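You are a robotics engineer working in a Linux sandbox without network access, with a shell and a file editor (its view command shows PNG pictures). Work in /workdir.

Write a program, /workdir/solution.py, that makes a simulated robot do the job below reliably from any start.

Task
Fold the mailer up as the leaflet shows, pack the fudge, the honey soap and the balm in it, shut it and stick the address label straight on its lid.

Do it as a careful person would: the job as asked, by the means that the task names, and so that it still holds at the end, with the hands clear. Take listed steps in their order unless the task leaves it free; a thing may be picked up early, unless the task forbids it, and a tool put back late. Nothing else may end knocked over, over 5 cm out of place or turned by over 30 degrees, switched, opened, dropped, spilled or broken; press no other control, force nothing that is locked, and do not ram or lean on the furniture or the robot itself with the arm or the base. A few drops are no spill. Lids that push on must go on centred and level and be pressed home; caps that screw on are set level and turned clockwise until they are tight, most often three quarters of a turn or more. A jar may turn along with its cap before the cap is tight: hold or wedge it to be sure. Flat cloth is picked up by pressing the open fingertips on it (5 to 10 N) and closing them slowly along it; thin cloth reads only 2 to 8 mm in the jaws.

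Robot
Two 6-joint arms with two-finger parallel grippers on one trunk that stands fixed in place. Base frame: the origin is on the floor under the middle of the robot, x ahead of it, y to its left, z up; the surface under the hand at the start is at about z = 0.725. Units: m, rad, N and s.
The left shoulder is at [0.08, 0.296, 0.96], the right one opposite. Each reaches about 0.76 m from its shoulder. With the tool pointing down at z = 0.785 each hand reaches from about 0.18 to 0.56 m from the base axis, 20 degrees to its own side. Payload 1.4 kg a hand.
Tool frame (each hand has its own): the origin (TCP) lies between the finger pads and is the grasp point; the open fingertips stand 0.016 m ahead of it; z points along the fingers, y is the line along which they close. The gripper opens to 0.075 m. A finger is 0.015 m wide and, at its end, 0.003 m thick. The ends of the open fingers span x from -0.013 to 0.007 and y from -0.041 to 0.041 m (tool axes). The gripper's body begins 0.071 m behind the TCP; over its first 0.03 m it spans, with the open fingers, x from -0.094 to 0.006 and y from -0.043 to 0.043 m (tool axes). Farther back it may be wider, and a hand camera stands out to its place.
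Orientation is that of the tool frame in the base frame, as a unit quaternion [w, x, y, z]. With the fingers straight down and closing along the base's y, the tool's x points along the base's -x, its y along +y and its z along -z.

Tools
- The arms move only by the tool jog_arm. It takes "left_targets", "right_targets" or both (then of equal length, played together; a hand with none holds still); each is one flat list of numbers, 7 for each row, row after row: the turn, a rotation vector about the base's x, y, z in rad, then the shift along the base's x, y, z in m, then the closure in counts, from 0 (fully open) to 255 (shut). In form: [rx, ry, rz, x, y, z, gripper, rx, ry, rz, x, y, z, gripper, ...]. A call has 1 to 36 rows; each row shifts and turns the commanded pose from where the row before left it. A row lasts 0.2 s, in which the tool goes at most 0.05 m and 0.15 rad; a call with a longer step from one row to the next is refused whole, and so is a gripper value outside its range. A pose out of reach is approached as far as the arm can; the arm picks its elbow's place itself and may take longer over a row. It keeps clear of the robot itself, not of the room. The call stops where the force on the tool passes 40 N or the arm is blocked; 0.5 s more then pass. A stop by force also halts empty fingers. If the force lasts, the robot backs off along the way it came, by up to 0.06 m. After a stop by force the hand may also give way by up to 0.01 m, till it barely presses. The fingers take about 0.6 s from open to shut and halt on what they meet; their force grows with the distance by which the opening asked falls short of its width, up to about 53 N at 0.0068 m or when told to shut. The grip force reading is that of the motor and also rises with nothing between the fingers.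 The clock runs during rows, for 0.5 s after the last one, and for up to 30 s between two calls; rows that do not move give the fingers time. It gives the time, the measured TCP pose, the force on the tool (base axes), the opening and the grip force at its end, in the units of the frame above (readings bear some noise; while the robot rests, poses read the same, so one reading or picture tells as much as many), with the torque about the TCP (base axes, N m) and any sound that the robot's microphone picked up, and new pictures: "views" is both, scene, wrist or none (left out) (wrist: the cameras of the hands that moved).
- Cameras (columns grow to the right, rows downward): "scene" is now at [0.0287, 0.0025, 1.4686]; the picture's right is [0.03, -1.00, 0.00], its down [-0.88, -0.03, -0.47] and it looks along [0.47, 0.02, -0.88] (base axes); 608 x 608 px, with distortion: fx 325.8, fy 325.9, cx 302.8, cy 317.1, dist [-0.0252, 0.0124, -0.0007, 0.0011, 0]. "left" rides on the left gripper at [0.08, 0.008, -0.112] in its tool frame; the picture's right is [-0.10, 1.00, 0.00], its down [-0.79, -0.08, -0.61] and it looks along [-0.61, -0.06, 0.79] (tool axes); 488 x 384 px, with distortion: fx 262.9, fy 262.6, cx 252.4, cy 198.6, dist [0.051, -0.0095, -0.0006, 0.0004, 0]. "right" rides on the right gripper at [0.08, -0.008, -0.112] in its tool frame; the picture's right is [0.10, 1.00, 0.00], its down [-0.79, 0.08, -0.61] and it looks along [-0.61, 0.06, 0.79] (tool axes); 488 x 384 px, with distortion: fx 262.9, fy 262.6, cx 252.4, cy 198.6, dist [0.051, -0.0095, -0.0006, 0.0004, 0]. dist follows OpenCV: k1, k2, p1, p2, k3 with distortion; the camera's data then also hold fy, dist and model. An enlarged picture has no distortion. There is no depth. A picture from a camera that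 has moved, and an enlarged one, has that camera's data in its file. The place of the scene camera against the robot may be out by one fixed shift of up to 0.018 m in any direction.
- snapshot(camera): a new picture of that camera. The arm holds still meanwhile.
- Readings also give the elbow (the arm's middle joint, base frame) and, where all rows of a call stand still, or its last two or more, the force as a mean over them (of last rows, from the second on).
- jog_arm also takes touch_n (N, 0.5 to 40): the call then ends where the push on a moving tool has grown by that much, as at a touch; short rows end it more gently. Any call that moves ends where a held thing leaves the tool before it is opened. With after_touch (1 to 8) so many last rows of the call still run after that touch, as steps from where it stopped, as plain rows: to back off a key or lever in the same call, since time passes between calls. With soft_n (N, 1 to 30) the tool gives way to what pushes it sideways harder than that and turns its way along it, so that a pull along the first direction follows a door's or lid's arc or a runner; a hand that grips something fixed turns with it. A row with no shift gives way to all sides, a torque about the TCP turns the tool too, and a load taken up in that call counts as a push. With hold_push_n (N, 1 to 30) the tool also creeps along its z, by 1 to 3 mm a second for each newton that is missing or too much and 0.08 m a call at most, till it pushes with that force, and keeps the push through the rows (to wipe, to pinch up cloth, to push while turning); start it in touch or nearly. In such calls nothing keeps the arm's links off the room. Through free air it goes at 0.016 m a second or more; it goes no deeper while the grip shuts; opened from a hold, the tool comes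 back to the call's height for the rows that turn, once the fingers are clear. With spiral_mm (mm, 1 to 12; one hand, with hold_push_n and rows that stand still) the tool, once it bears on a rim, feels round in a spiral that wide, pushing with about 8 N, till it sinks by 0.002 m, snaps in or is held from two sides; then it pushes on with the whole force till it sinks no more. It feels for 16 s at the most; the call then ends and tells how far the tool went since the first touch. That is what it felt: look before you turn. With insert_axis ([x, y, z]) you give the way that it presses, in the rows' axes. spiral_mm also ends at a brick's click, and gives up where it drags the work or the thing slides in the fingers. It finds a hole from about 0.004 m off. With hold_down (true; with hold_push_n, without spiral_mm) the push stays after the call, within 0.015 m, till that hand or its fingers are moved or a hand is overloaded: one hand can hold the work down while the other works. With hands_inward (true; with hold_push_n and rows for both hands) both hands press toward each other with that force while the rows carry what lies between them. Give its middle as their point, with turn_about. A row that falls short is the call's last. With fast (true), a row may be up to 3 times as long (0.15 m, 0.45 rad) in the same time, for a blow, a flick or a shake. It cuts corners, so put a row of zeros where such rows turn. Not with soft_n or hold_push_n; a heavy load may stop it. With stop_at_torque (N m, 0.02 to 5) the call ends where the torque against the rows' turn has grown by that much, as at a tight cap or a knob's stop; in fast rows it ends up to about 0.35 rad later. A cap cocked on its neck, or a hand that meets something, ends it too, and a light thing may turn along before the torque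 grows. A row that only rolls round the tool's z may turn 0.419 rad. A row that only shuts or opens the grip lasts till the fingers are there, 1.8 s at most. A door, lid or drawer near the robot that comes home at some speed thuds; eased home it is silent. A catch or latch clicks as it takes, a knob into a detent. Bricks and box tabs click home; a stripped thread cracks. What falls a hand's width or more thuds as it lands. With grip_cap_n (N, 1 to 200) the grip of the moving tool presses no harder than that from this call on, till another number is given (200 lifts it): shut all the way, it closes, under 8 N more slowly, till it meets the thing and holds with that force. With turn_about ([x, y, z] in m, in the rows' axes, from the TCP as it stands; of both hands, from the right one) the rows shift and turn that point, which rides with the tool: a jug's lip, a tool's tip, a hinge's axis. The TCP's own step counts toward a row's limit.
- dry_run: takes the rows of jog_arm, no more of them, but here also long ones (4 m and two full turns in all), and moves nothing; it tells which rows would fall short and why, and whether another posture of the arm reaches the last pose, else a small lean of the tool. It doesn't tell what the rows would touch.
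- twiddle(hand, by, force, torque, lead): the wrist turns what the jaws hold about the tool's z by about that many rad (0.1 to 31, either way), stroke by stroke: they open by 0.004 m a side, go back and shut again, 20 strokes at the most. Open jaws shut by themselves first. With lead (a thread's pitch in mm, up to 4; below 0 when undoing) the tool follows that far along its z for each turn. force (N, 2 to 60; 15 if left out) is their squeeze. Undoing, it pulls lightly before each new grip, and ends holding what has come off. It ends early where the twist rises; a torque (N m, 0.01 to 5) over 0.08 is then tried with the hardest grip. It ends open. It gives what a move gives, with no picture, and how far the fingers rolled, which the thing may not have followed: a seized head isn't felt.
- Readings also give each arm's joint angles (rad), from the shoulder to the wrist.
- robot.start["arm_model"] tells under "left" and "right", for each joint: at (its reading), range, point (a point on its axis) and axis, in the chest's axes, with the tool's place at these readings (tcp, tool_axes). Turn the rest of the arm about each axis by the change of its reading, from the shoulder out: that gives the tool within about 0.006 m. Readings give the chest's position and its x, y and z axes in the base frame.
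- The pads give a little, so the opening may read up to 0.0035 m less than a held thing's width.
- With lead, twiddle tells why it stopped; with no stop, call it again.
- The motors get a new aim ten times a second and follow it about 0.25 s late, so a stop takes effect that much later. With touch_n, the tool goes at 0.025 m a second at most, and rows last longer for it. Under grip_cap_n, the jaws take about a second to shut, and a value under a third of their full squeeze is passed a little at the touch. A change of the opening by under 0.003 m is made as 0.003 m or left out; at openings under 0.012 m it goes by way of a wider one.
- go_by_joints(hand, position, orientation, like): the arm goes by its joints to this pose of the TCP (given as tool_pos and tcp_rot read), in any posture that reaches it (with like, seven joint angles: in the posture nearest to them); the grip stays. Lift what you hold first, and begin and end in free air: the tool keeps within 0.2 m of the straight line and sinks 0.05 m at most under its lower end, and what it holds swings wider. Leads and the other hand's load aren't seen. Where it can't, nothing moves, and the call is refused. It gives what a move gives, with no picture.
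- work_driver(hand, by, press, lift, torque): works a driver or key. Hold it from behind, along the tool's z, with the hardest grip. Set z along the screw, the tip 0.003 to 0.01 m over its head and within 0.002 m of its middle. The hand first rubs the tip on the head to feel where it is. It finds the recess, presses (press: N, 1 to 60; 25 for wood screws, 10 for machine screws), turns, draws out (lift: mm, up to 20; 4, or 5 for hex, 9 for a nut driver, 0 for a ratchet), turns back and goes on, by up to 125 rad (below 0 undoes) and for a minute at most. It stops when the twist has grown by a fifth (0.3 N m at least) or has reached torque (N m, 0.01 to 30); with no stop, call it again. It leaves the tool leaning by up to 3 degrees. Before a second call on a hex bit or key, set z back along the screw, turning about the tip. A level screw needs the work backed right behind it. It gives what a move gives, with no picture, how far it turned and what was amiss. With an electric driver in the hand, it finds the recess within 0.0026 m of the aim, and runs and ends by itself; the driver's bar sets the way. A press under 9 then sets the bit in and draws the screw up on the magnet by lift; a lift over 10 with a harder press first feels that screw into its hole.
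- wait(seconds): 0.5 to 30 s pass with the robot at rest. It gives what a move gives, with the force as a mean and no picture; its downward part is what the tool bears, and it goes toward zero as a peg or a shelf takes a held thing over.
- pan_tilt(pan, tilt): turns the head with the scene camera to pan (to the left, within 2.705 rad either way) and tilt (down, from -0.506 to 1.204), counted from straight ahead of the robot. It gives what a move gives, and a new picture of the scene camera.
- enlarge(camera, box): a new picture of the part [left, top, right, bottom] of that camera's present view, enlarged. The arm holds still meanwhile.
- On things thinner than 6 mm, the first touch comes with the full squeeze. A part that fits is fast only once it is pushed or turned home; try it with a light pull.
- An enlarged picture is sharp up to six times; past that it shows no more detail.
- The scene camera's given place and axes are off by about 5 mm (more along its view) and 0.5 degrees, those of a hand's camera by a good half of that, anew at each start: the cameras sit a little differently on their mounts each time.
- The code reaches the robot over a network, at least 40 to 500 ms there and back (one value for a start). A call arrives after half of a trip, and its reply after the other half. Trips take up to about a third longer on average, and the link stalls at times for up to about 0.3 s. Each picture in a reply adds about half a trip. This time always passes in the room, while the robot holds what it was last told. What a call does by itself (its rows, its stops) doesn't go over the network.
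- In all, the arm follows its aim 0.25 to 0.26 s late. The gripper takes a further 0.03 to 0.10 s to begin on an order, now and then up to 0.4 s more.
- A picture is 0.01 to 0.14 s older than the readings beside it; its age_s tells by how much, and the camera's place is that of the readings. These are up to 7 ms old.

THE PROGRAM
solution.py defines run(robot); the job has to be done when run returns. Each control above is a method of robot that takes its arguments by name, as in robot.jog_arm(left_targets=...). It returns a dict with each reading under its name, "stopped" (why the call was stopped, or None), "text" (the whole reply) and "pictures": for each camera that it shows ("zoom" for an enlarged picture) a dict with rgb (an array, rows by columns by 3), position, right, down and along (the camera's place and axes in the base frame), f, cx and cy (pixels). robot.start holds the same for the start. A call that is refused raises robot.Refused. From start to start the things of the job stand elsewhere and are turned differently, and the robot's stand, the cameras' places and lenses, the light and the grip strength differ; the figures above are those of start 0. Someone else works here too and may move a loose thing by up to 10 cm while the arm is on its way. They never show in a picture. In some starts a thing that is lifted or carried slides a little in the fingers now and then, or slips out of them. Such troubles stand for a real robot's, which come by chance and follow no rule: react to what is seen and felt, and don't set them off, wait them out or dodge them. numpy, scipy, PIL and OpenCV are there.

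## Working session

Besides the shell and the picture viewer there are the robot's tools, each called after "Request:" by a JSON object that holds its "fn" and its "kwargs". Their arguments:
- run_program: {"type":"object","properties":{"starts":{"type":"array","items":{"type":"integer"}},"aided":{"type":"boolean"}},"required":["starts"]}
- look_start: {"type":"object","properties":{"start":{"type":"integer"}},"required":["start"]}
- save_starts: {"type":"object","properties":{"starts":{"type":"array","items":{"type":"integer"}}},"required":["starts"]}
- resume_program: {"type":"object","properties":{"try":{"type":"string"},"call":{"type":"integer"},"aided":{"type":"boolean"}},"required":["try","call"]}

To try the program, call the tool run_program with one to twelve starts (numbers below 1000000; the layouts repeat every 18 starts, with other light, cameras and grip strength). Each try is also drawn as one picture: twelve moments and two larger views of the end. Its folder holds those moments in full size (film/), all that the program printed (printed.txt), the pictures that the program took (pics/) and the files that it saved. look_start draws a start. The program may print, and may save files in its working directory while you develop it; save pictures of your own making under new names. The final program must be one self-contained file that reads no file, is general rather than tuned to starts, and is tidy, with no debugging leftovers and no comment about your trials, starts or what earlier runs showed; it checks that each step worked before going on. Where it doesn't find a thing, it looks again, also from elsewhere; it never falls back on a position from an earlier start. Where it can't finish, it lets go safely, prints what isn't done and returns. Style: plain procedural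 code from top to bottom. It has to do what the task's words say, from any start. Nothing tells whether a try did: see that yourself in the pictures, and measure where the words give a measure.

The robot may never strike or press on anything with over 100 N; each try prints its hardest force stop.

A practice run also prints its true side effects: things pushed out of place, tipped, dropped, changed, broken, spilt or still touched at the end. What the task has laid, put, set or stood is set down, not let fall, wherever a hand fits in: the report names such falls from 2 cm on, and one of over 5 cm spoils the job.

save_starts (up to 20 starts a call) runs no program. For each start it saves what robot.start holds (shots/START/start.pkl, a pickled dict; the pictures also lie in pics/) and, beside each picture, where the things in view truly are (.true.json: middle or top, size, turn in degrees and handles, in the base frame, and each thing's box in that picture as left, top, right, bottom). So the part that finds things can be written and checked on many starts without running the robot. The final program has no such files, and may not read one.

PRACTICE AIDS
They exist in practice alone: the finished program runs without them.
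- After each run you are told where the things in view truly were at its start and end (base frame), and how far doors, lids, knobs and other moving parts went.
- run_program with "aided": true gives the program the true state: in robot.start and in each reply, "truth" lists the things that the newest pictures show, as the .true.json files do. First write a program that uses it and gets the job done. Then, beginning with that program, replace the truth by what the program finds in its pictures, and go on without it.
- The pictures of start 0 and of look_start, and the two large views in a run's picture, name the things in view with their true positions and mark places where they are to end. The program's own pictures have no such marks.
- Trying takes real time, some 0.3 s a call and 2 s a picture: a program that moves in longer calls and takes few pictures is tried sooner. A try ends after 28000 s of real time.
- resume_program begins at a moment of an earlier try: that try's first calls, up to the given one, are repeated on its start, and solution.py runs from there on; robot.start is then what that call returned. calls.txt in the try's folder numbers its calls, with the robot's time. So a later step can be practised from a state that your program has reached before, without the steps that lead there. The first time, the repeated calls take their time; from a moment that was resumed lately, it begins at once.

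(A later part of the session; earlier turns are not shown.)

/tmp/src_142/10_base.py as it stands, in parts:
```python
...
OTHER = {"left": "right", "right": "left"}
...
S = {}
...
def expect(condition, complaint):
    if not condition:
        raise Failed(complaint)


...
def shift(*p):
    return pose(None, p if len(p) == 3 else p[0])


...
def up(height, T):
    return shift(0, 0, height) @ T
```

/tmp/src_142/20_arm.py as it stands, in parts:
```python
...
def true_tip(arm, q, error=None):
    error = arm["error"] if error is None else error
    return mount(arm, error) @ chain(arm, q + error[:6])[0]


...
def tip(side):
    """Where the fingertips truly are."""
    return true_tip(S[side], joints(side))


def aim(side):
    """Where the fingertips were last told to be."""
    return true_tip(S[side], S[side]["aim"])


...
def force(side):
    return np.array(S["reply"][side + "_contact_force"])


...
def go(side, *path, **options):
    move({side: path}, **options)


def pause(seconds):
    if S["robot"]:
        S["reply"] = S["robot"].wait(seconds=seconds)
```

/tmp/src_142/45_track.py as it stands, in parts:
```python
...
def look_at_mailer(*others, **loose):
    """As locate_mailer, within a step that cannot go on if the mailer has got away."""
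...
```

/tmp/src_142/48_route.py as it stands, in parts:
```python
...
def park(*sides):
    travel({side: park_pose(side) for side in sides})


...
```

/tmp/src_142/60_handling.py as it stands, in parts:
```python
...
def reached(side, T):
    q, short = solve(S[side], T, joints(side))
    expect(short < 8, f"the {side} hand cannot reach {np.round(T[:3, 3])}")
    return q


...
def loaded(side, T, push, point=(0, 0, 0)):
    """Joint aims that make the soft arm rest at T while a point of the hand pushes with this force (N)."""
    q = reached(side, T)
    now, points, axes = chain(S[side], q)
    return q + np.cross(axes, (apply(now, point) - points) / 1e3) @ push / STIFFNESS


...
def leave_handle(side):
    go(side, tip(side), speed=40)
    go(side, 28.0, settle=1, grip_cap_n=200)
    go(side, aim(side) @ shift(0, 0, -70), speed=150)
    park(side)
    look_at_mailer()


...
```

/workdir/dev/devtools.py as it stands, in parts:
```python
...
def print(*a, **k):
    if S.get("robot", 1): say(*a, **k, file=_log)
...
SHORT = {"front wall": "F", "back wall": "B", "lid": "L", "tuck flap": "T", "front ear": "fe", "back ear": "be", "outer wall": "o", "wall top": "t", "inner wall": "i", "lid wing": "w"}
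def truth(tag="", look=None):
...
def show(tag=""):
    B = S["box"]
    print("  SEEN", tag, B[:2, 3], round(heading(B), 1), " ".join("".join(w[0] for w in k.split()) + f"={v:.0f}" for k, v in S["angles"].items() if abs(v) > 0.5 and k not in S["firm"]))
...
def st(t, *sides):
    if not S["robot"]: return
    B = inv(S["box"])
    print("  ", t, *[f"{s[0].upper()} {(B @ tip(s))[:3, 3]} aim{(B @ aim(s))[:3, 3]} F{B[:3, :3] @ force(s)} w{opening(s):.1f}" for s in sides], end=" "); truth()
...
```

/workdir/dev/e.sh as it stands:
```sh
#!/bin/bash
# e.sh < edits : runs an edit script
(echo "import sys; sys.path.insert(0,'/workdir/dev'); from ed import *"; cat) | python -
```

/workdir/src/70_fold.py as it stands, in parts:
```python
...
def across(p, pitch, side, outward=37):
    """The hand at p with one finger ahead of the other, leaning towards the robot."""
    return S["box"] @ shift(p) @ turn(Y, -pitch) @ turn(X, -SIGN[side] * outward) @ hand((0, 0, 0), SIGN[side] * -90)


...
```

```bash
cd /workdir && cat > dev/tb.py <<'E'
import re,sys,glob
for r in sys.argv[1:]:
  for f in sorted(glob.glob(f'/workdir/runs/{r}*/log.txt')):
    out=None
    for l in open(f).read().split('\n'):
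        m=re.match(r' +(first|cap\d+|lean|home) ([LR]) \[(.*?)\] aim\[(.*?)\] F\[(.*?)\] w([\d.]+).*?(?:TAB\[(.*?)\] (\S+) (\S+))?$',l)
        if out is not None:
            if 'click' in l and 'note' in l: out+=' CLICK' if 'click, click' in l else ' click'
            if 'SHORT' in l: out+=' SHORT'
            if '[stop]' in l: out+=' STOP'
        if not m: continue
        k,s,p,a,F,w,ang,v,h=m.groups(); t=f"{float(v):.0f}/{float(h):.1f}" if v else '-'; F=float(F.split()[2])
        if k=='first': out=f"{f[14:25].replace('_start',':')} {s} o{float(w):.0f} {t}"; n=0
        elif out is None: out=f[14:25]
        if k.startswith('cap'): out+=f" |{k[3:]}: o{float(w):.0f} F{F:.0f} {t}"
        elif k=='lean': out=re.sub(r'>F\S+ \S+$','',out)+f">F{F:.0f} {t}"
        elif k=='home': print(out,'| home',t); out=None
E
python dev/tb.py 143 144; grep MARK runs/14[34]*/log.txt
```

```text
143:54 L o16 79/3.1 |50: o9 F3 87/3.2>F20 87/3.2 |25: o9 F21 87/3.2>F29 87/3.0 |17: o9 F25 87/2.2 CLICK |12: o10 F21 87/1.7>F28 87/1.1 | home 87/0.3
143:54 R o16 79/3.1 |50: o9 F3 87/3.2>F18 87/3.2 |25: o9 F16 87/3.2>F26 87/2.8 CLICK |17: o9 F22 87/1.7>F26 87/0.2 | home 87/0.2
144:55 L o15 83/3.1 |50: o9 F1 87/2.7>F27 87/2.7 |25: o9 F25 87/2.3 CLICK>F29 87/0.3 | home 87/0.3
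144:55 R o14 83/3.0 |50: o9 F2 87/3.0>F18 87/3.0 |25: o9 F17 87/3.0>F25 87/2.9 |17: o9 F22 87/2.3>F23 87/1.7 CLICK>F28 87/1.6 | home 87/0.3
runs/143_start54/log.txt:MARK rolledleft call 349 t 614.1
runs/143_start54/log.txt:cpu 4.3 MARK lside call 377 t 655.5
runs/143_start54/log.txt:MARK rolledright call 401 t 691.2
runs/143_start54/log.txt:cpu 3.3 MARK rside call 429 t 730.0
runs/144_start55/log.txt:MARK rolledleft call 342 t 706.0
runs/144_start55/log.txt:cpu 4.5 MARK lside call 367 t 746.1
runs/144_start55/log.txt:MARK rolledright call 408 t 819.4
runs/144_start55/log.txt:cpu 5.6 MARK rside call 437 t 864.1
```

```bash
cd /workdir && dev/e.sh <<'E'
cut('''    press_home(side, clicks)
    go(side, 50.0, settle=1)''','''def across(p''','''    press_home(side, clicks)
    go(side, 50.0, settle=1, grip_cap_n=200)
    go(side, aim(side) @ shift(0, 0, -60), up(60, aim(side) @ shift(0, 0, -70)), speed=100)
    expect(S["clicks"] > clicks or not S["robot"], f"the {side} tabs did not click home")
    S["angles"].update({f"{side} {name}": 90.0 for name in ("outer", "top", "inner")}, front=88.0, back=88.0)
    S["firm"] |= {f"{side} {name}" for name in ("outer", "top", "inner", "front ear", "back ear")}
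    park(side)
    look_at_mailer()
    show(); truth(); print("clicks", S["clicks"] - clicks)  #D


def press_home(side, clicks):
    """Squeezes the rolled wall till its tabs stand over their slots, leans the palm on its top, and eases the squeeze till they slide in."""
    def lean(squeeze, load):
        go(side, 0.0, grip_cap_n=squeeze, settle=2)
        st(f"cap{squeeze}", side)  #D
        for _ in range(12):
            if force(side)[2] > load or np.linalg.norm(force(side)) > 31:
                break
            go(side, S[side]["aim"] + step, speed=20, settle=1)
            st("lean", side)  #D

    go(side, 0.0, grip_cap_n=10, settle=4)
    st("first", side)  #D
    leave_handle(OTHER[side])
    spot = tip(side)
    if not S["robot"]:
        return go(side, up(-12, spot), spot)
    step = reached(side, up(-1.5, true_tip(S[side], loaded(side, spot, -1.5 * Z, (6, 0, -75))))) - reached(side, spot)
    for _ in range(3):
        if S["clicks"] == clicks:
            go(side, spot, speed=30)
            go(side, 0.0, grip_cap_n=50, settle=2)
            lean(50, 18)
        for squeeze in (25, 17, 12, 8, 5):
            if S["clicks"] == clicks:
                lean(squeeze, 25)
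    lean(3, 22)
    pause(2)
    st("home", side)  #D
    go(side, up(3, tip(side)), speed=30)


''')
E
awk '/MARK lwing/,0' runs/142_start61/log.txt | cut -c1-260 | head -n 70; ls runs/142_start61/*.png
```

```text
cpu 2.1 MARK lwing call 536 t 1036.2
  place [383.1 -30.3  12. ] 3.0 staying inf 76 []
   look 0.0001 False
  SEEN  [381.3 -28.4] 11.0 lw=101 l=-12 rw=99
T 545  box[375, -24, 726],-80,0 Rfe=90 Ri=88 Rw=95 Ro=90 Rt=91
   detour left (0, 0, 60) (0, 1) 13 13
   rim L [-9.7 94.2 65.1] aim[-11.3 102.   54.9] F[-1.2  0.6  9.1] w0.0 T 549  box[375, -24, 726],-80,0 B=90 F=90 Lbe=90 Lfe=90 Li=89 Lw=97 Lo=90 Lt=90 L=-12 T=87
   behind R [ 56.5  -5.8 140.3] aim[ 64.3  -8.  138.7] F[-1.4  0.3  3.5] w75.0 T 551  box[408, -13, 726],-73,0 F=90 Lbe=90 Lfe=90 Li=89 Lw=97 Lo=90 Lt=90 L=19 Rw=95 T=116
   75.0 R [ 35.3  -7.4 145.5] aim[ 34.8  -9.8 144.4] F[3.8 1.1 0. ] w75.0 T 552  box[399, -17, 727],-77,0 F=90 Lbe=90 Lfe=90 Li=89 Lw=97 Lo=90 Lt=90 L=9 Rw=95 T=87
   75.0 R [  1.1  -9.2 147.2] aim[ -2.8 -10.3 144.1] F[3.9 2.2 0.8] w75.0 T 553  box[377, -22, 726],-81,0 F=90 Lbe=90 Lfe=90 Li=89 Lw=97 Lo=90 Lt=90 L=12 Rw=95 T=87
   75.0 R [-16.7  -7.8 143.3] aim[-26.   -9.2 138.9] F[2.  0.1 2.6] w75.0 T 554  box[374, -23, 726],-82,0 Lbe=90 Lfe=90 Li=89 Lw=97 Lo=90 Lt=90 L=21 Rw=95 Rt=91 T=87
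   75.0 R [-38.8  -6.7 135.2] aim[-47.4  -9.4 131.1] F[-1.9 -2.2  0.5] w75.0 T 555  box[361, -24, 726],-83,0 Lbe=90 Lfe=90 Li=89 Lw=97 Lo=90 Lt=90 L=30 Rw=95 Rt=91 T=87
   75.0 R [-47.8  -7.3 130.1] aim[-55.7 -10.5 126.4] F[-1.5 -1.   1.2] w75.0 T 556  box[341, -27, 726],-86,0 Lbe=90 Lfe=90 Li=89 Lw=97 Lo=90 Lt=90 L=25 Rw=95 Rt=91 T=87
   52.0 R [-39.5  -7.4 125.9] aim[-45.6 -11.1 123.6] F[-4.  -1.   1.3] w42.8 T 557  box[313, -28, 726],-86,0 Lbe=90 Lfe=90 Li=89 Lw=93 Lo=90 Lt=90 L=10 Rw=95 Rt=91 T=135
   38.829128861267094 R [-39.3  -8.9 117. ] aim[-37.2 -12.3 117.1] F[2.8 1.3 0.7] w37.9 T 558  box[307, -29, 726],-86,0 Lbe=90 Lfe=90 Li=90 Lw=93 Lo=90 Lt=90 L=8 Rw=95 Rt=91 T=144
   35.403927604905576 R [-33.1 -10.5 116. ] aim[-27.8 -11.5 117.3] F[2.6 1.6 0.5] w34.3 T 559  box[309, -30, 726],-82,0 Lbe=90 Lfe=90 Li=90 Lw=93 Lo=90 Lt=90 L=10 Rw=95 Rt=91 T=150
   31.511904427362005 R [-28.8  -9.4 112.8] aim[-23.2  -9.2 115.9] F[2.7 1.9 0.2] w30.7 T 562  box[313, -30, 727],-80,0 B=91 Lbe=90 Li=90 Lw=93 Lo=90 Lt=90 L=18 Rw=95 Rt=91 T=157
   27.23709936710597 R [-23.7  -8.5 111.5] aim[-21.5  -8.  113.6] F[ 0.6  1.2 -1. ] w26.6 T 563  box[314, -30, 727],-79,0 B=91 Lbe=90 Lw=93 Lo=90 Lt=90 L=24 Ri=89 Rw=95 Rt=91 T=168
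   27.237099367106033 R [-28.3  -6.  103.5] aim[-30.   -7.8 100.3] F[-0.3 -0.4  2.9] w26.6 T 564  box[314, -29, 726],-79,0 B=91 Lbe=90 Lw=93 Lt=90 L=33 Rbe=90 Ri=89 Rw=95 Rt=91 T=168
   29.1096622479341 R [-38.3  -6.3  84.9] aim[-39.2 -10.1  80.7] F[-1.1 -0.5  2.6] w28.1 T 565  box[315, -29, 727],-80,1 B=91 F=90 Lw=93 Lt=90 L=45 Ri=89 Rw=95 Ro=90 Rt=91 T=155
   35.0 R [-32.9  -4.2  89.3] aim[-46.5 -10.9  80.1] F[ 1.2 -0.1  1. ] w35.2 T 566  box[314, -30, 726],-77,0 B=91 F=90 Lw=93 Lt=90 L=22 Rbe=90 Ri=89 Rw=95 Rt=90 T=144
   40.0 R [-35.7  -5.1  90.2] aim[-65.5 -14.6  76.5] F[ 0.9  2.3 10.8] w38.9 T 567  box[312, -31, 726],-76,0 B=91 Lbe=90 Lw=93 Lt=90 L=16 Rbe=90 Ri=89 Rw=95 Rt=90 T=141
   42.0 R [-35.4  -5.7  83.3] aim[-85.1 -17.4  64.9] F[-1.8 -1.5 23.4] w42.6 T 568  box[312, -31, 731],-76,4 B=90 Lbe=90 Lw=93 Lt=90 L=18 Rbe=90 Ri=89 Rw=95 Rt=90 T=137
Could not shut the lid: the lid has jammed.
T 569  box[312, -31, 731],-76,4 B=90 Lbe=90 Lw=93 Lt=90 L=18 Rbe=90 Ri=89 Rw=95 Rt=90 T=137
   [SHORT] 575 right row 1 (row 1: the arm can't take that pose from this posture; short by 0.0 m and 0.052 rad)
   detour right (0, 0, 60) (0, 1) 24 18
   look 0.1799 False
   look 0.2619 True
  SEEN stock [263.5 -51.4] 15.1 lw=78 l=-19 rw=80
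T 582  box[312, -31, 726],-76,0 Rbe=90 Rfe=90 Ri=89 Rw=95 Ro=90 Rt=90
  place [391.1 -30.3   0. ] 0.5 staying inf 80 []
   detour left (0, 0, 60) (0, 1) 28 22
   [SHORT] 584 left  row 3 (row 3: the arm would meet the robot's body; short by 0.005 m and 0.0 rad)
Could not shut the lid: the left hand does not hold the side wall (it is 0.0 mm open).
T 586  box[312, -31, 726],-76,0 B=89 F=90 Lbe=90 Lfe=90 Li=90 Lw=93 Lo=90 Lt=90 L=13 T=80
   look 0.2015 False
   look 0.1442 True
  SEEN stock [289.5 -44.5] 15.1 lw=74 l=-3 rw=101
T 595  box[312, -31, 726],-76,0 Rbe=90 Rfe=90 Ri=89 Rw=95 Ro=90 Rt=90
  place [391.1 -30.3   0. ] 0.5 staying inf 80 []
   detour left (0, 0, 60) (0, 1) 21 18
   [SHORT] 597 left  row 5 (row 5: the arm would meet the robot's body; short by 0.007 m and 0.0 rad)
Could not shut the lid: the left hand does not hold the side wall (it is 21.6 mm open).
T 599  box[313, -31, 726],-76,0 B=89 F=91 Lbe=91 Lfe=91 Li=90 Lw=93 Lo=90 Lt=90 L=16 T=104
   detour left (0, 0, 60) (0, 1) 28 22
   look 0.2135 False
   look 0.1873 True
  SEEN stock [287.3 -49.3] 15.4 lw=79 l=-3 rw=104
T 608  box[316, -34, 726],-76,0 Rbe=90 Rfe=90 Ri=89 Rw=95 Ro=90 Rt=90
  place [391.1 -30.3   0. ] 0.5 staying inf 80 []
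   detour left (0, 0, 60) (0, 1) 19 16
   [SHORT] 610 left  row 5 (row 5: the arm would meet the robot's body; short by 0.008 m and 0.0 rad)
Could not shut the lid: the left hand does not hold the side wall (it is 0.0 mm open).
T 612  box[316, -34, 726],-76,0 B=90 F=91 Lbe=90 Lfe=90 Li=90 Lw=93 Lo=90 Lt=90 L=19 T=108
FAILED shut shut the lid
T 614  box[316, -34, 726],-76,0 B=90 F=91 Lbe=90 Lfe=90 Li=90 Lw=93 Lo=90 Lt=90 L=19 T=108
   detour left (0, 0, 60) (0, 1) 28 22
runs/142_start61/failed_shut.png
runs/142_start61/failed_shut0.png
runs/142_start61/failed_shut1.png
runs/142_start61/failed_shut2.png
runs/142_start61/failed_shut3.png
runs/142_start61/film.png
runs/142_start61/look345.png
runs/142_start61/look582.png
runs/142_start61/look595.png
runs/142_start61/look608.png
runs/142_start61/under.png
```

```bash
cd /workdir && grep -h -A1 -E "^   rim " runs/142_start*/log.txt runs/130_start*/log.txt | grep -v '^--' | sed -E 's/(B|F|Lbe|Lfe|Li|Lo|Lt|Rbe|Rfe|Ri|Ro|Rt)=[0-9]+ ?//g' | cut -c1-150; sed -n '545,553p' runs/142_start61/calls.txt | cut -c1-400; ls runs/142_start61/film
```

```text
   rim L [-10.8  93.7  63.8] aim[ -9.4 100.9  54.3] F[-1.1  0.6  9. ] w0.0 T 577  box[374, -25, 726],-91,0 Lw=88 L=-15 T=85
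   behind R [ 69.   -9.6 138.3] aim[ 68.1  -8.  137.3] F[ 0.4 -0.5  2.5] w74.9 T 579  box[374, -25, 726],-91,0 Lw=88 L=-13 Rw=96 T=87
   rim L [-10.6  91.2  65.3] aim[-9.3 99.7 55.7] F[-2.4  2.4  9.2] w0.0 T 639  box[376, 41, 726],-89,0 Lw=94 L=-14 T=85
   behind R [ 64.   -8.6 140.5] aim[ 65.8  -8.  138.2] F[-0.6  1.3  1.2] w75.0 T 641  box[376, 41, 726],-89,0 Lw=94 L=-14 Rw=96 T=86
   rim L [-11.   93.5  65.1] aim[-10.7 100.1  56.4] F[-0.7  0.   8.4] w0.0 T 703  box[389, 57, 726],-85,0 Lw=95 L=-15 T=84
   behind R [ 67.4  -8.  138.6] aim[ 68.6  -8.  137. ] F[0.2 0.3 1.2] w74.9 T 705  box[389, 57, 726],-85,0 Lw=95 L=-15 Rw=94 T=84
   rim L [-9.6 92.6 65.2] aim[ -9.8 100.2  54.3] F[0.7 0.9 9.8] w0.0 T 589  box[383, 45, 726],-86,0 Lw=97 L=-14 T=86
   behind R [ 66.   -7.5 139.8] aim[ 67.5  -8.  137.5] F[0.6 1.  1.3] w74.6 T 591  box[383, 45, 726],-86,0 Lw=97 L=-15 Rw=95 T=87
   rim L [-11.3  90.7  65.1] aim[-9.9 99.8 55.4] F[2.2 2.3 9.5] w0.0 T 586  box[387, 42, 726],-89,0 Lw=97 L=-13 T=83
   behind R [ 64.7  -8.2 138.6] aim[ 65.6  -8.  138.2] F[ 0.4 -0.   0.9] w75.0 T 588  box[387, 42, 726],-89,0 Lw=94 L=-10 Rw=94 T=86
   rim L [-9.6 92.7 65. ] aim[ -9.9 100.3  52.6] F[-2.8 -0.4  8.6] w0.0 T 695  box[407, 8, 726],-96,0 Lw=96 L=-14 T=83
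   behind R [ 68.   -9.5 139.9] aim[ 66.7  -8.  137.8] F[-0.6  0.2  1.7] w75.0 T 697  box[407, 8, 726],-96,0 Lw=96 L=-14 Rw=95 T=85
   rim L [-9.7 94.2 65.1] aim[-11.3 102.   54.9] F[-1.2  0.6  9.1] w0.0 T 549  box[375, -24, 726],-80,0 Lw=97 L=-12 T=87
   behind R [ 56.5  -5.8 140.3] aim[ 64.3  -8.  138.7] F[-1.4  0.3  3.5] w75.0 T 551  box[408, -13, 726],-73,0 Lw=97 L=19 Rw=95 T=116
   rim L [-11.2  93.6  63.3] aim[-10.5 100.5  55.6] F[-0.1  0.3  8.7] w0.0 T 744  box[382, -3, 726],-92,0 Lw=97 L=-11 T=84
   behind R [ 60.6  -6.9 141.8] aim[ 62.9  -8.  139.2] F[-0.1 -0.8  0.9] w75.0 T 746  box[382, -3, 726],-92,0 Lw=97 L=-11 Rw=91 T=84
   rim L [-11.   92.1  65.6] aim[-11.6  99.9  54.8] F[-4.1  1.2  9.3] w0.0 T 580  box[386, 41, 726],-90,0 Lw=96 L=-16 T=83
   behind R [ 68.4  -7.5 136.5] aim[ 70.3  -8.  136.3] F[-0.2 -1.   1.9] w74.7 T 582  box[386, 41, 726],-90,0 Lw=96 L=-16 Rw=96 T=83
   rim L [-12.2  92.3  64.5] aim[-11.5 100.3  54.8] F[-1.5  1.3  9.2] w0.0 T 609  box[392, 44, 726],-87,0 Lw=96 L=-12 T=83
   behind R [ 62.3  -8.4 140.3] aim[ 62.4  -8.  139.4] F[1.  0.2 2. ] w74.6 T 611  box[392, 44, 726],-87,0 Lw=96 L=-12 Rw=94 T=84
   rim L [-10.9  92.5  64.9] aim[-10.4 100.3  56.2] F[-2.4  0.8  7.1] w0.0 T 585  box[386, 61, 726],-90,0 Lw=97 L=-13 T=84
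   behind R [ 66.   -6.3 139.9] aim[ 65.8  -8.  138.2] F[ 0.1 -0.1  0.4] w74.7 T 587  box[386, 61, 726],-90,0 Lw=97 L=-14 Rw=94 T=84
   rim L [-10.6  92.5  64.7] aim[-10.  100.   52.6] F[-1.9  3.6 10.8] w0.0 T 615  box[374, -22, 726],-91,0 Lw=96 L=-14 T=84
   behind R [ 63.8  -9.  138.1] aim[ 66.2  -8.  138. ] F[-0.4 -0.6  1.5] w74.6 T 617  box[374, -22, 726],-91,0 Lw=96 L=-14 Rw=94 T=84
   rim L [-11.4  91.7  64.6] aim[-10.7 100.1  55.4] F[-0.9  1.3  9.2] w0.0 T 634  box[385, 33, 726],-90,0 Lw=97 L=-13 T=85
   behind R [ 62.5  -7.8 137.4] aim[ 63.5  -8.  139. ] F[0.2 1.  1.3] w75.0 T 636  box[385, 33, 726],-90,0 Lw=97 L=-8 Rw=95 T=85
   rim L [-11.8  91.9  64.1] aim[ -9.8 100.2  54.9] F[ 0.6  2.2 10.3] w0.0 T 577  box[383, 49, 726],-87,0 Lw=95 L=-14 T=86
   behind R [ 66.  -10.  137.8] aim[ 67.6  -8.  137.5] F[-0.7  0.9  2.9] w74.9 T 579  box[383, 48, 726],-87,0 Lw=95 L=-11 Rw=95 T=87
   rim L [-11.1  92.7  65.3] aim[-9.9 99.9 56.4] F[0.5 1.1 8.5] w0.0 T 642  box[385, 44, 726],-86,0 Lw=96 L=-11 T=84
   behind R [ 61.3  -7.3 141.5] aim[ 61.   -8.  139.9] F[-0.6  0.2  1.5] w74.9 T 644  box[386, 44, 726],-86,0 Lw=94 L=-8 Rw=94 T=88
   rim L [-10.3  91.6  64.6] aim[ -9.9 100.4  52.7] F[ 0.9  2.3 10. ] w0.0 T 735  box[393, 9, 726],-92,0 Lw=96 L=-12 T=67
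   behind R [ 62.4  -8.3 140.9] aim[ 63.9  -8.  138.9] F[-0.6 -0.3  1.7] w74.9 T 737  box[393, 9, 726],-92,0 Lw=94 L=-9 Rw=95 T=76
   rim L [-10.1  93.5  65. ] aim[-11.4 102.1  53. ] F[ 0.3  0.3 10.1] w0.0 T 544  box[375, -24, 726],-79,0 Lw=97 L=-13 T=83
   behind R [ 67.2  -8.  139.6] aim[ 65.1  -8.  138.4] F[-0.1 -0.3  1.1] w75.0 T 546  box[375, -24, 726],-79,0 Lw=94 L=-11 Rw=94 T=88
   rim L [-11.2  92.4  66.1] aim[-11.5 100.4  56.1] F[1.9 0.3 7.9] w0.0 T 684  box[393, 47, 726],-88,0 Lw=96 L=-14 T=84
   behind R [ 66.1  -6.7 139.1] aim[ 66.6  -8.  137.8] F[-1.1  0.2  1.5] w75.1 T 686  box[393, 47, 726],-88,0 Lw=96 L=-14 Rw=95 T=84
   rim L [-10.6  92.5  65.4] aim[-11.7 100.1  53. ] F[-0.1  3.6 11.3] w0.0 T 658  box[383, 36, 726],-89,0 Lw=98 L=-14 T=65
   behind R [ 64.6 -11.6 139. ] aim[ 66.4  -8.  137.9] F[ 0.2 -0.2  1.7] w74.9 T 660  box[383, 36, 726],-89,0 Lw=98 L=-11 Rw=93 T=70
   rim L [-10.1  90.9  64.7] aim[-10.5 100.   55.1] F[2.  1.1 8.3] w0.0 T 569  box[388, 31, 726],-90,0 Lw=96 L=-13 T=85
   behind R [ 65.4  -8.7 140. ] aim[ 65.7  -8.  138.2] F[-0.1 -0.7  1. ] w75.0 T 571  box[388, 31, 726],-90,0 Lw=96 L=-14 Rw=95 T=86
   rim L [-12.7  92.9  65.1] aim[-11.9 102.5  54.3] F[-0.7  1.7  9.9] w0.0 T 571  box[382, -57, 726],-80,0 Lw=97 L=-14 T=86
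   behind R [ 65.3  -8.2 139.3] aim[ 66.2  -8.  138. ] F[-0.6  0.1  0.7] w74.9 T 573  box[383, -57, 726],-80,0 Lw=97 L=-14 Rw=95 T=86
545 1073.1 s enlarge
546 1078.4 s jog_arm
547 1079.9 s jog_arm
548 1081.1 s jog_arm
549 1083.1 s jog_arm
550 1087.6 s jog_arm
551 1089.4 s jog_arm
552 1090.8 s jog_arm
553 1092.4 s jog_arm
00_0s.png
01_27s.png
02_79s.png
03_161s.png
04_266s.png
05_385s.png
06_511s.png
07_618s.png
08_725s.png
09_894s.png
10_1115s.png
11_1237s.png
```

```bash
cd /workdir && cat src/45_track.py | cut -c1-200; python dev/m.py 3 480 r=142_start61 look582 look595 failed_shut0
```

```text
# ---------------------------------------------------------------- following the mailer as it is folded

def rim_samples(outline, spacing=5.0):
    """Points along a panel's outline on both faces, with the outline's direction at each."""
    points, tangents = [], []
    for a, b in zip(outline, np.roll(outline, -1, 0)):
        count = int(np.linalg.norm(b - a) / spacing)
        for k in range(count):
            points += [(*(a + (b - a) * (k + 0.5) / count), w) for w in (0.0, CARD)]
            tangents += [(*unit(b - a), 0.0)] * 2
    return np.array(points), np.array(tangents)


RIMS = {name: rim_samples(panel[3]) for name, panel in PANELS.items()}


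def corners(name, box, angles):
    outline = PANELS[name][3]
    return apply(box @ panel_pose(name, angles), [(*p, w) for w in (0.0, CARD) for p in outline])


def silhouette(view, box, angles):
    mask = np.zeros(view["yellow"].shape, np.uint8)
    for name in PANELS:
        hull = cv2.convexHull(np.clip(project(view, corners(name, box, angles)), -4000, 4000).astype(np.float32))
        cv2.fillConvexPoly(mask, np.round(hull * 16).astype(np.int32), 1, shift=4)
    return mask


def placed_rims(box, angles):
    poses = {name: box @ panel_pose(name, angles) for name in PANELS}
    points = np.vstack([apply(poses[name], RIMS[name][0]) for name in PANELS])
    tangents = np.vstack([RIMS[name][1] @ poses[name][:3, :3].T for name in PANELS])
    middles = np.vstack([[apply(poses[name], RIMS[name][0].mean(0))] * len(RIMS[name][0]) for name in PANELS])
    return points, tangents, unit(points - middles)


def fit_mailer(view, box, angles, loose, reaches=(30, 20, 12, 8, 5, 3, 3)):
    """The pose, and the crease angles named in loose (with their spreads), that match the card's silhouette."""
    names = list(loose)
    spread = np.r_[20, 20, 8, [loose[name] for name in names]]

    def state(x):
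        return box @ shift(x[0], x[1], 0) @ turn(Z, x[2]), {**angles, **{n: angles.get(n, 0.0) + d for n, d in zip(names, x[3:])}}

    x = np.zeros(len(spread))
    for reach in reaches:
        points, tangents, outward = placed_rims(*state(x))
        spots, across, found = find_edges(view, points, outward, tangents, reach)
        model = project(view, points)
        rim = (sample(silhouette(view, *state(x)), model + 2.0 * across, 0) == 0) & (sample(unhidden(view), model, 0) == 1)
        found &= rim

        def miss(x):
            return ((project(view, placed_rims(*state(x))[0][found]) - spots[found]) * across[found]).sum(1)

        for _ in range(2):
            scale = max(0.7, (reach - 2) / 4)
            weight = 0.4 / scale / np.sqrt(1 + (miss(x) / scale) ** 2)
            x, _ = gauss_newton(lambda x: np.r_[weight * miss(x), x / spread], x, np.full(len(x), 0.01), 1)
    return state(x)


def mismatch(view, box, angles):
    """Card that is seen outside the model's silhouette and table that is seen inside it, as a share of the silhouette."""
    shape, rim = silhouette(view, box, angles), np.ones((7, 7), np.uint8)
    card = (view["yellow"] > 0.2) & (cv2.dilate(shape, rim) == 0) & on_table(view)
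    return (card.sum() + (colour(view, "teal")[cv2.erode(shape, rim) == 1] > 0.5).sum()) / max(1, shape.sum())


def on_table(view):
    """The pixels that show the table or what stands before it, but for the leaflet."""
    mask = np.zeros(view["yellow"].shape, np.uint8)
    table = np.c_[S["table"][:, 0], np.full(len(S["table"]), TABLE)]
    for points, value in ((table, 1), (S["things"].get("leaflet"), 0)):
        if points is not None:
            hull = cv2.convexHull(np.clip(project(view, points), -4000, 4000).astype(np.int32))
            cv2.fillConvexPoly(mask, hull, value)
            cv2.polylines(mask, [hull], True, 0, 25)
    return mask == 1


def search_mailer(view):
    """Where the mailer's present shape lies, after it has been moved a long way."""
    xs, best = np.arange(-420, 421, 4.0), (-np.inf, None)
    card = ((view["yellow"] > 0.2) & on_table(view)) - (colour(view, "teal") > 0.5).astype(np.float32)
    frame = shift(S["box"][:3, 3])
    flat = np.pad(from_above(view, card, frame, xs, xs), 40)
    for angle in range(-45, 46, 5):
        shape = from_above(view, silhouette(view, S["box"] @ turn(Z, angle), S["angles"]).astype(np.float32), frame, xs, xs)
        score = cv2.matchTemplate(flat, shape, cv2.TM_CCORR)
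        i, j = np.unravel_index(score.argmax(), score.shape)
        best = max(best, (score[i, j], shift(4.0 * (i - 40), 4.0 * (j - 40), 0) @ S["box"] @ turn(Z, angle)), key=lambda found: found[0])
    return best[1]


def locate_mailer(*others, **loose):
    """Updates the mailer's pose and creases from the scene camera. Where they fit badly, the other sets of angles are tried too."""
    def fitted(box, angles):
        spreads = {name: 8.0 for name, angle in angles.items() if angle and name not in S["firm"]}
        box, angles = fit_mailer(view, box, angles, {**spreads, **loose})
        return mismatch(view, box, angles), box, angles

    for search in (False, True):
        if search:
            S["box"] = search_mailer(snapshot("scene"))
        view = close_up(np.vstack([corners(name, S["box"], S["angles"]) for name in PANELS]), 16)
        best = fitted(S["box"], S["angles"])
        for other in others:
            if best[0] > 0.004:
                found = fitted(best[1], {**best[2], **other})
                best = found if found[0] < best[0] - 0.002 else best
        print("   look", round(best[0], 4), search)  #D
        if best[0] < 0.06:
            break
    _, S["box"], S["angles"] = best
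    if best[0] > 0.01: overlay("look%d" % S["robot"].n, view)  #D


def stands_out(name, angle):
    """Whether card is seen where a panel at this angle would stand out from the mailer as it is thought to be."""
    if not S["robot"]:
        return False
    angles = {**S["angles"], name: angle}
    view = close_up(corners(name, S["box"], angles), 16)
    beyond = silhouette(view, S["box"], angles) > cv2.dilate(silhouette(view, S["box"], S["angles"]), np.ones((13, 13), np.uint8))
    print("   stands out", name, beyond.sum(), round((view["yellow"][beyond] > 0.2).mean(), 2))  #D
    return (view["yellow"][beyond] > 0.2).sum() > 0.75 * beyond.sum() + 100


def look_at_mailer(*others, **loose):
    """As locate_mailer, within a step that cannot go on if the mailer has got away."""
    if not S["robot"]:
        return mind(S["box"])
    before = S["box"]
    locate_mailer(*others, **loose)
    far, angle = gap(before, S["box"])
    expect(far < 40 and angle < 20, "the mailer is not where it was")
3 (1440, 480)
```

View /workdir/pics/m.png

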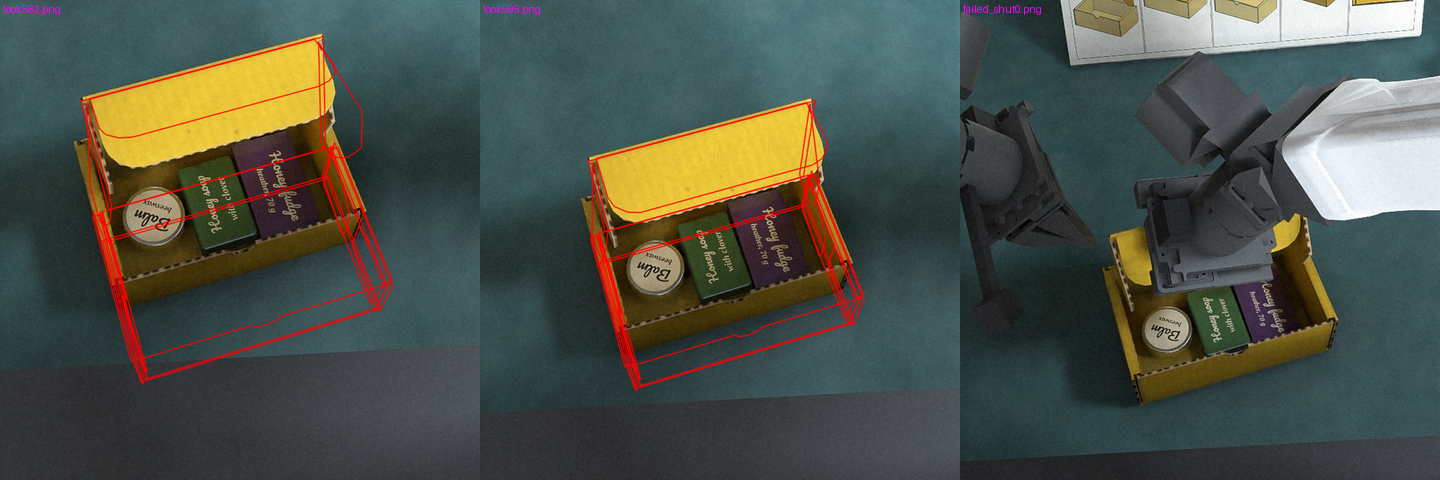

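```bash
cd /workdir && grep -H -E "look (0\.0[3-9]|0\.[1-9])" runs/1[34]*/log.txt | cut -c1-80 | awk '{print $1,$3,$4}' | tr '\n' ';' | sed 's/runs\///g; s/\/log.txt://g'; cat dev/o45.py | head -30
```

```text
130_start44 0.2446 False;130_start44 0.0593 False;130_start46 0.0309 False;130_start52 0.1063 False;131_start52 0.1124 False;142_start54 0.1528 False;142_start54 0.0644 False;142_start54 0.0641 True;142_start54 0.0654 False;142_start54 0.0624 True;142_start55 0.1507 False;142_start55 0.0701 True;142_start59 0.0302 False;142_start61 0.1799 False;142_start61 0.2619 True;142_start61 0.2015 False;142_start61 0.1442 True;142_start61 0.2135 False;142_start61 0.1873 True;142_start62 0.2007 False;142_start62 0.0562 False;142_start62 0.0953 False;142_start62 0.0363 False;142_start62 0.0947 False;142_start62 0.0345 False;142_start62 0.0973 False;142_start63 0.0303 False;142_start63 0.03 False;exec(open('/workdir/dev/o32.py').read().split('if __name__=="__main__":\n    layout')[0])
def load(run,mark):
    S.clear(); S.update(pickle.load(open(f'/workdir/runs/{run}/state_{mark}.pkl','rb'))[1]); S["robot"]=1
def table(label,tilts=range(15,76,10)):
    for flip in (-1,1):
        for swing in range(-90,91,15):
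            row=[]
            for tilt in tilts:
                G=pinching(label,(swing,flip),tilt,0)
                row.append(min(leeway("right",T) for T in (G,up(55,G),shift(-28*label[:3,0])@G)))
            tree=cKDTree(S["things"]["feeder"]); G=pinching(label,(swing,flip),35,0); q=posture("right",G)
            if max(row)>-25: print(flip,swing,[round(r) for r in row], q is not None and round(room("right",q,29,tree)))
if __name__=="__main__":
    load("114_start33","shut"); print(S["right"]["error"][9:12],S["seen"]["label"][:3,3])
    table(up(75,S["seen"]["label"])); print("lid"); table(label_spot())
```

```bash
cd /workdir && grep -A45 "Could not fold the left ears and side wall: the mailer is not" runs/142_start54/log.txt | sed -E 's/ aim\[[^]]*\]//g' | cut -c1-200 | head -n 60; ls runs/142_start54/*.png runs/142_start55/*.png
```

```text
Could not fold the left ears and side wall: the mailer is not where it was.
T 393  box[352, 33, 726],-81,0 Lbe=89 Lfe=89 Li=100 Lw=39 Lo=89 Lt=73 TAB[89.3, 73.0, 99.9] 79.02 3.15
   look 0.0055 False
  SEEN stock [357.6  25.9] 9.5 lw=40 b=86 l=-28 lbe=91 rbe=94 f=88 lfe=88 rfe=88 lo=88 lt=87 li=90
T 395  box[352, 33, 726],-81,0 Lbe=89 Lfe=89 Li=100 Lw=39 Lo=89 Lt=73 TAB[89.3, 73.0, 99.9] 79.02 3.15
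  place [409.9   6.2   0. ] 0.0 staying 1984.6 72 []
  drag {'left': (-5, 175, -90, 14), 'right': (-5, 175, -90, 14)} True 0.0 0.0
   look 0.0644 False
   look 0.0641 True
  SEEN  [405.2   5.8] 1.2 lw=35 b=75 l=-30 lbe=91 rbe=93 f=89 lfe=88 rfe=88 lo=92 lt=87 li=90
T 414  box[400, 13, 726],-89,0 Lfe=86 Li=60 Lw=34 Lo=52 Lt=53 TAB[51.9, 52.6, 60.1] 68.90 74.55
   look 0.0654 False
   look 0.0624 True
   handle R [-57.7 -40.6  25.8] F[-2.7 -1.3 10.1] w2.1 T 423  box[400, 16, 726],-89,0 B=74 F=90 Lbe=84 Lfe=87 Li=60 Rbe=85 Rfe=86 Ro=4
  SEEN  [404.9   9. ] 1.6 lw=36 b=76 l=-30 lbe=92 rbe=93 f=91 lfe=88 rfe=88 lo=92 lt=87 li=90
   ear L [-25.6  60.1  27.8] F[-4.3 11.8 11.6] w0.0 T 433  box[443, -9, 726],-98,0 B=76 F=83 Lbe=106 Lfe=88 Li=27 Lo=58 Lt=84 Rbe=85 Rfe=86 Ro=4
   detour left (0, 70, 0) (0.5,) 22 20
   ear L [42.6 64.1 30.6] F[-1.8 17.7  4.2] w0.0 T 444  box[428, -10, 726],-97,0 F=86 Lbe=96 Lfe=123 Li=40 Lw=34 Lo=92 Lt=43 Rbe=85 Rfe=86 Ro=5
Could not fold the left ears and side wall: the left back ear did not go round.
T 445  box[428, -10, 726],-97,0 F=86 Lbe=96 Lfe=123 Li=40 Lw=34 Lo=92 Lt=43 Rbe=85 Rfe=86 Ro=5
   look 0.0089 False
  SEEN stock [423.9  -3.5] -0.9 lw=34 b=78 l=-29 lbe=89 rbe=92 f=91 lfe=86 rfe=88 lo=49 lt=49 li=67
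T 455  box[419, 4, 726],-91,0 Li=40 Lt=44
   look 0.0084 False
   handle R [-57.9 -39.1  26.3] F[-2.  -2.7 11.2] w2.1 T 463  box[419, 5, 726],-91,0 B=76 F=90 Lbe=85 Lfe=87 Lo=52 Rbe=85 Rfe=86 Ro=5
  SEEN  [424.1  -1.6] -0.8 lw=36 b=78 l=-29 lbe=91 rbe=90 f=91 lfe=86 rfe=88 lo=51 lt=49 li=63
   ear L [-24.4  58.   28.2] F[-4.1 14.1 11.6] w0.0 T 473  box[463, -23, 726],-100,0 F=82 Lbe=96 Lfe=87 Li=37 Lo=54 Lt=76 Rbe=85 Rfe=86 Ro=5
   detour left (0, 70, 0) (0.5,) 25 22
   ear L [42.2 62.9 30.9] F[-3.4 18.4  3.8] w0.0 T 484  box[447, -23, 726],-100,0 F=86 Lbe=99 Lfe=131 Li=40 Lw=34 Lo=92 Lt=43 Rbe=85 Rfe=86 Ro=5
Could not fold the left ears and side wall: the left back ear did not go round.
T 485  box[447, -23, 726],-100,0 F=86 Lbe=99 Lfe=131 Li=40 Lw=34 Lo=92 Lt=43 Rbe=85 Rfe=86 Ro=5
   look 0.0083 False
  SEEN stock [445.1 -18.2] -3.5 lw=35 b=79 l=-29 lbe=91 rbe=92 f=90 lfe=88 rfe=88 lo=50 lt=50 li=61
T 495  box[440, -11, 726],-94,0 Ro=5
   look 0.008 False
   handle R [-57.3 -39.   26.9] F[-1.5 -0.7 11.5] w2.1 T 503  box[442, -10, 727],-93,0 B=76 F=90 Lbe=85 Lfe=86 Li=40 Rbe=85 Rfe=86 Ro=5
  SEEN  [446.8 -16. ] -3.3 lw=36 b=78 l=-28 lbe=91 rbe=91 f=91 lfe=88 rfe=88 lo=51 lt=50 li=58
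   ear L [-24.   57.9  29.8] F[-5.  13.5 12.7] w0.0 T 513  box[484, -39, 726],-103,0 F=82 Lbe=99 Lfe=88 Li=34 Lo=54 Lt=79 Rbe=85 Rfe=86 Ro=5
   detour left (0, 70, 0) (0.5,) 26 22
   ear L [43.8 63.9 29.6] F[-2.5 17.   4.2] w0.0 T 524  box[468, -36, 726],-102,0 F=86 Lbe=98 Lfe=121 Li=40 Lw=34 Lo=92 Lt=43 Rbe=85 Rfe=86 Ro=5
Could not fold the left ears and side wall: the left back ear did not go round.
T 525  box[468, -36, 726],-102,0 F=86 Lbe=98 Lfe=121 Li=40 Lw=34 Lo=92 Lt=43 Rbe=85 Rfe=86 Ro=5
FAILED lside fold the left ears and side wall
T 527  box[468, -36, 726],-102,0 F=86 Lbe=98 Lfe=121 Li=40 Lw=34 Lo=92 Lt=43 Rbe=85 Rfe=86 Ro=5
runs/142_start54/failed_lside.png
runs/142_start54/failed_lside0.png
runs/142_start54/failed_lside1.png
runs/142_start54/failed_lside2.png
runs/142_start54/failed_lside3.png
runs/142_start54/film.png
runs/142_start54/look354.png
runs/142_start54/look414.png
runs/142_start54/look423.png
runs/142_start54/under.png
runs/142_start55/failed_lside.png
runs/142_start55/failed_lside0.png
runs/142_start55/failed_lside1.png
runs/142_start55/failed_lside2.png
runs/142_start55/failed_lside3.png
runs/142_start55/film.png
runs/142_start55/look251.png
runs/142_start55/look288.png
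runs/142_start55/look296.png
runs/142_start55/look334.png
runs/142_start55/look349.png
runs/142_start55/look386.png
runs/142_start55/look389.png
runs/142_start55/look404.png
runs/142_start55/look418.png
runs/142_start55/look433.png
runs/142_start55/look448.png
runs/142_start55/look463.png
runs/142_start55/look478.png
runs/142_start55/look484.png
runs/142_start55/under.png
```

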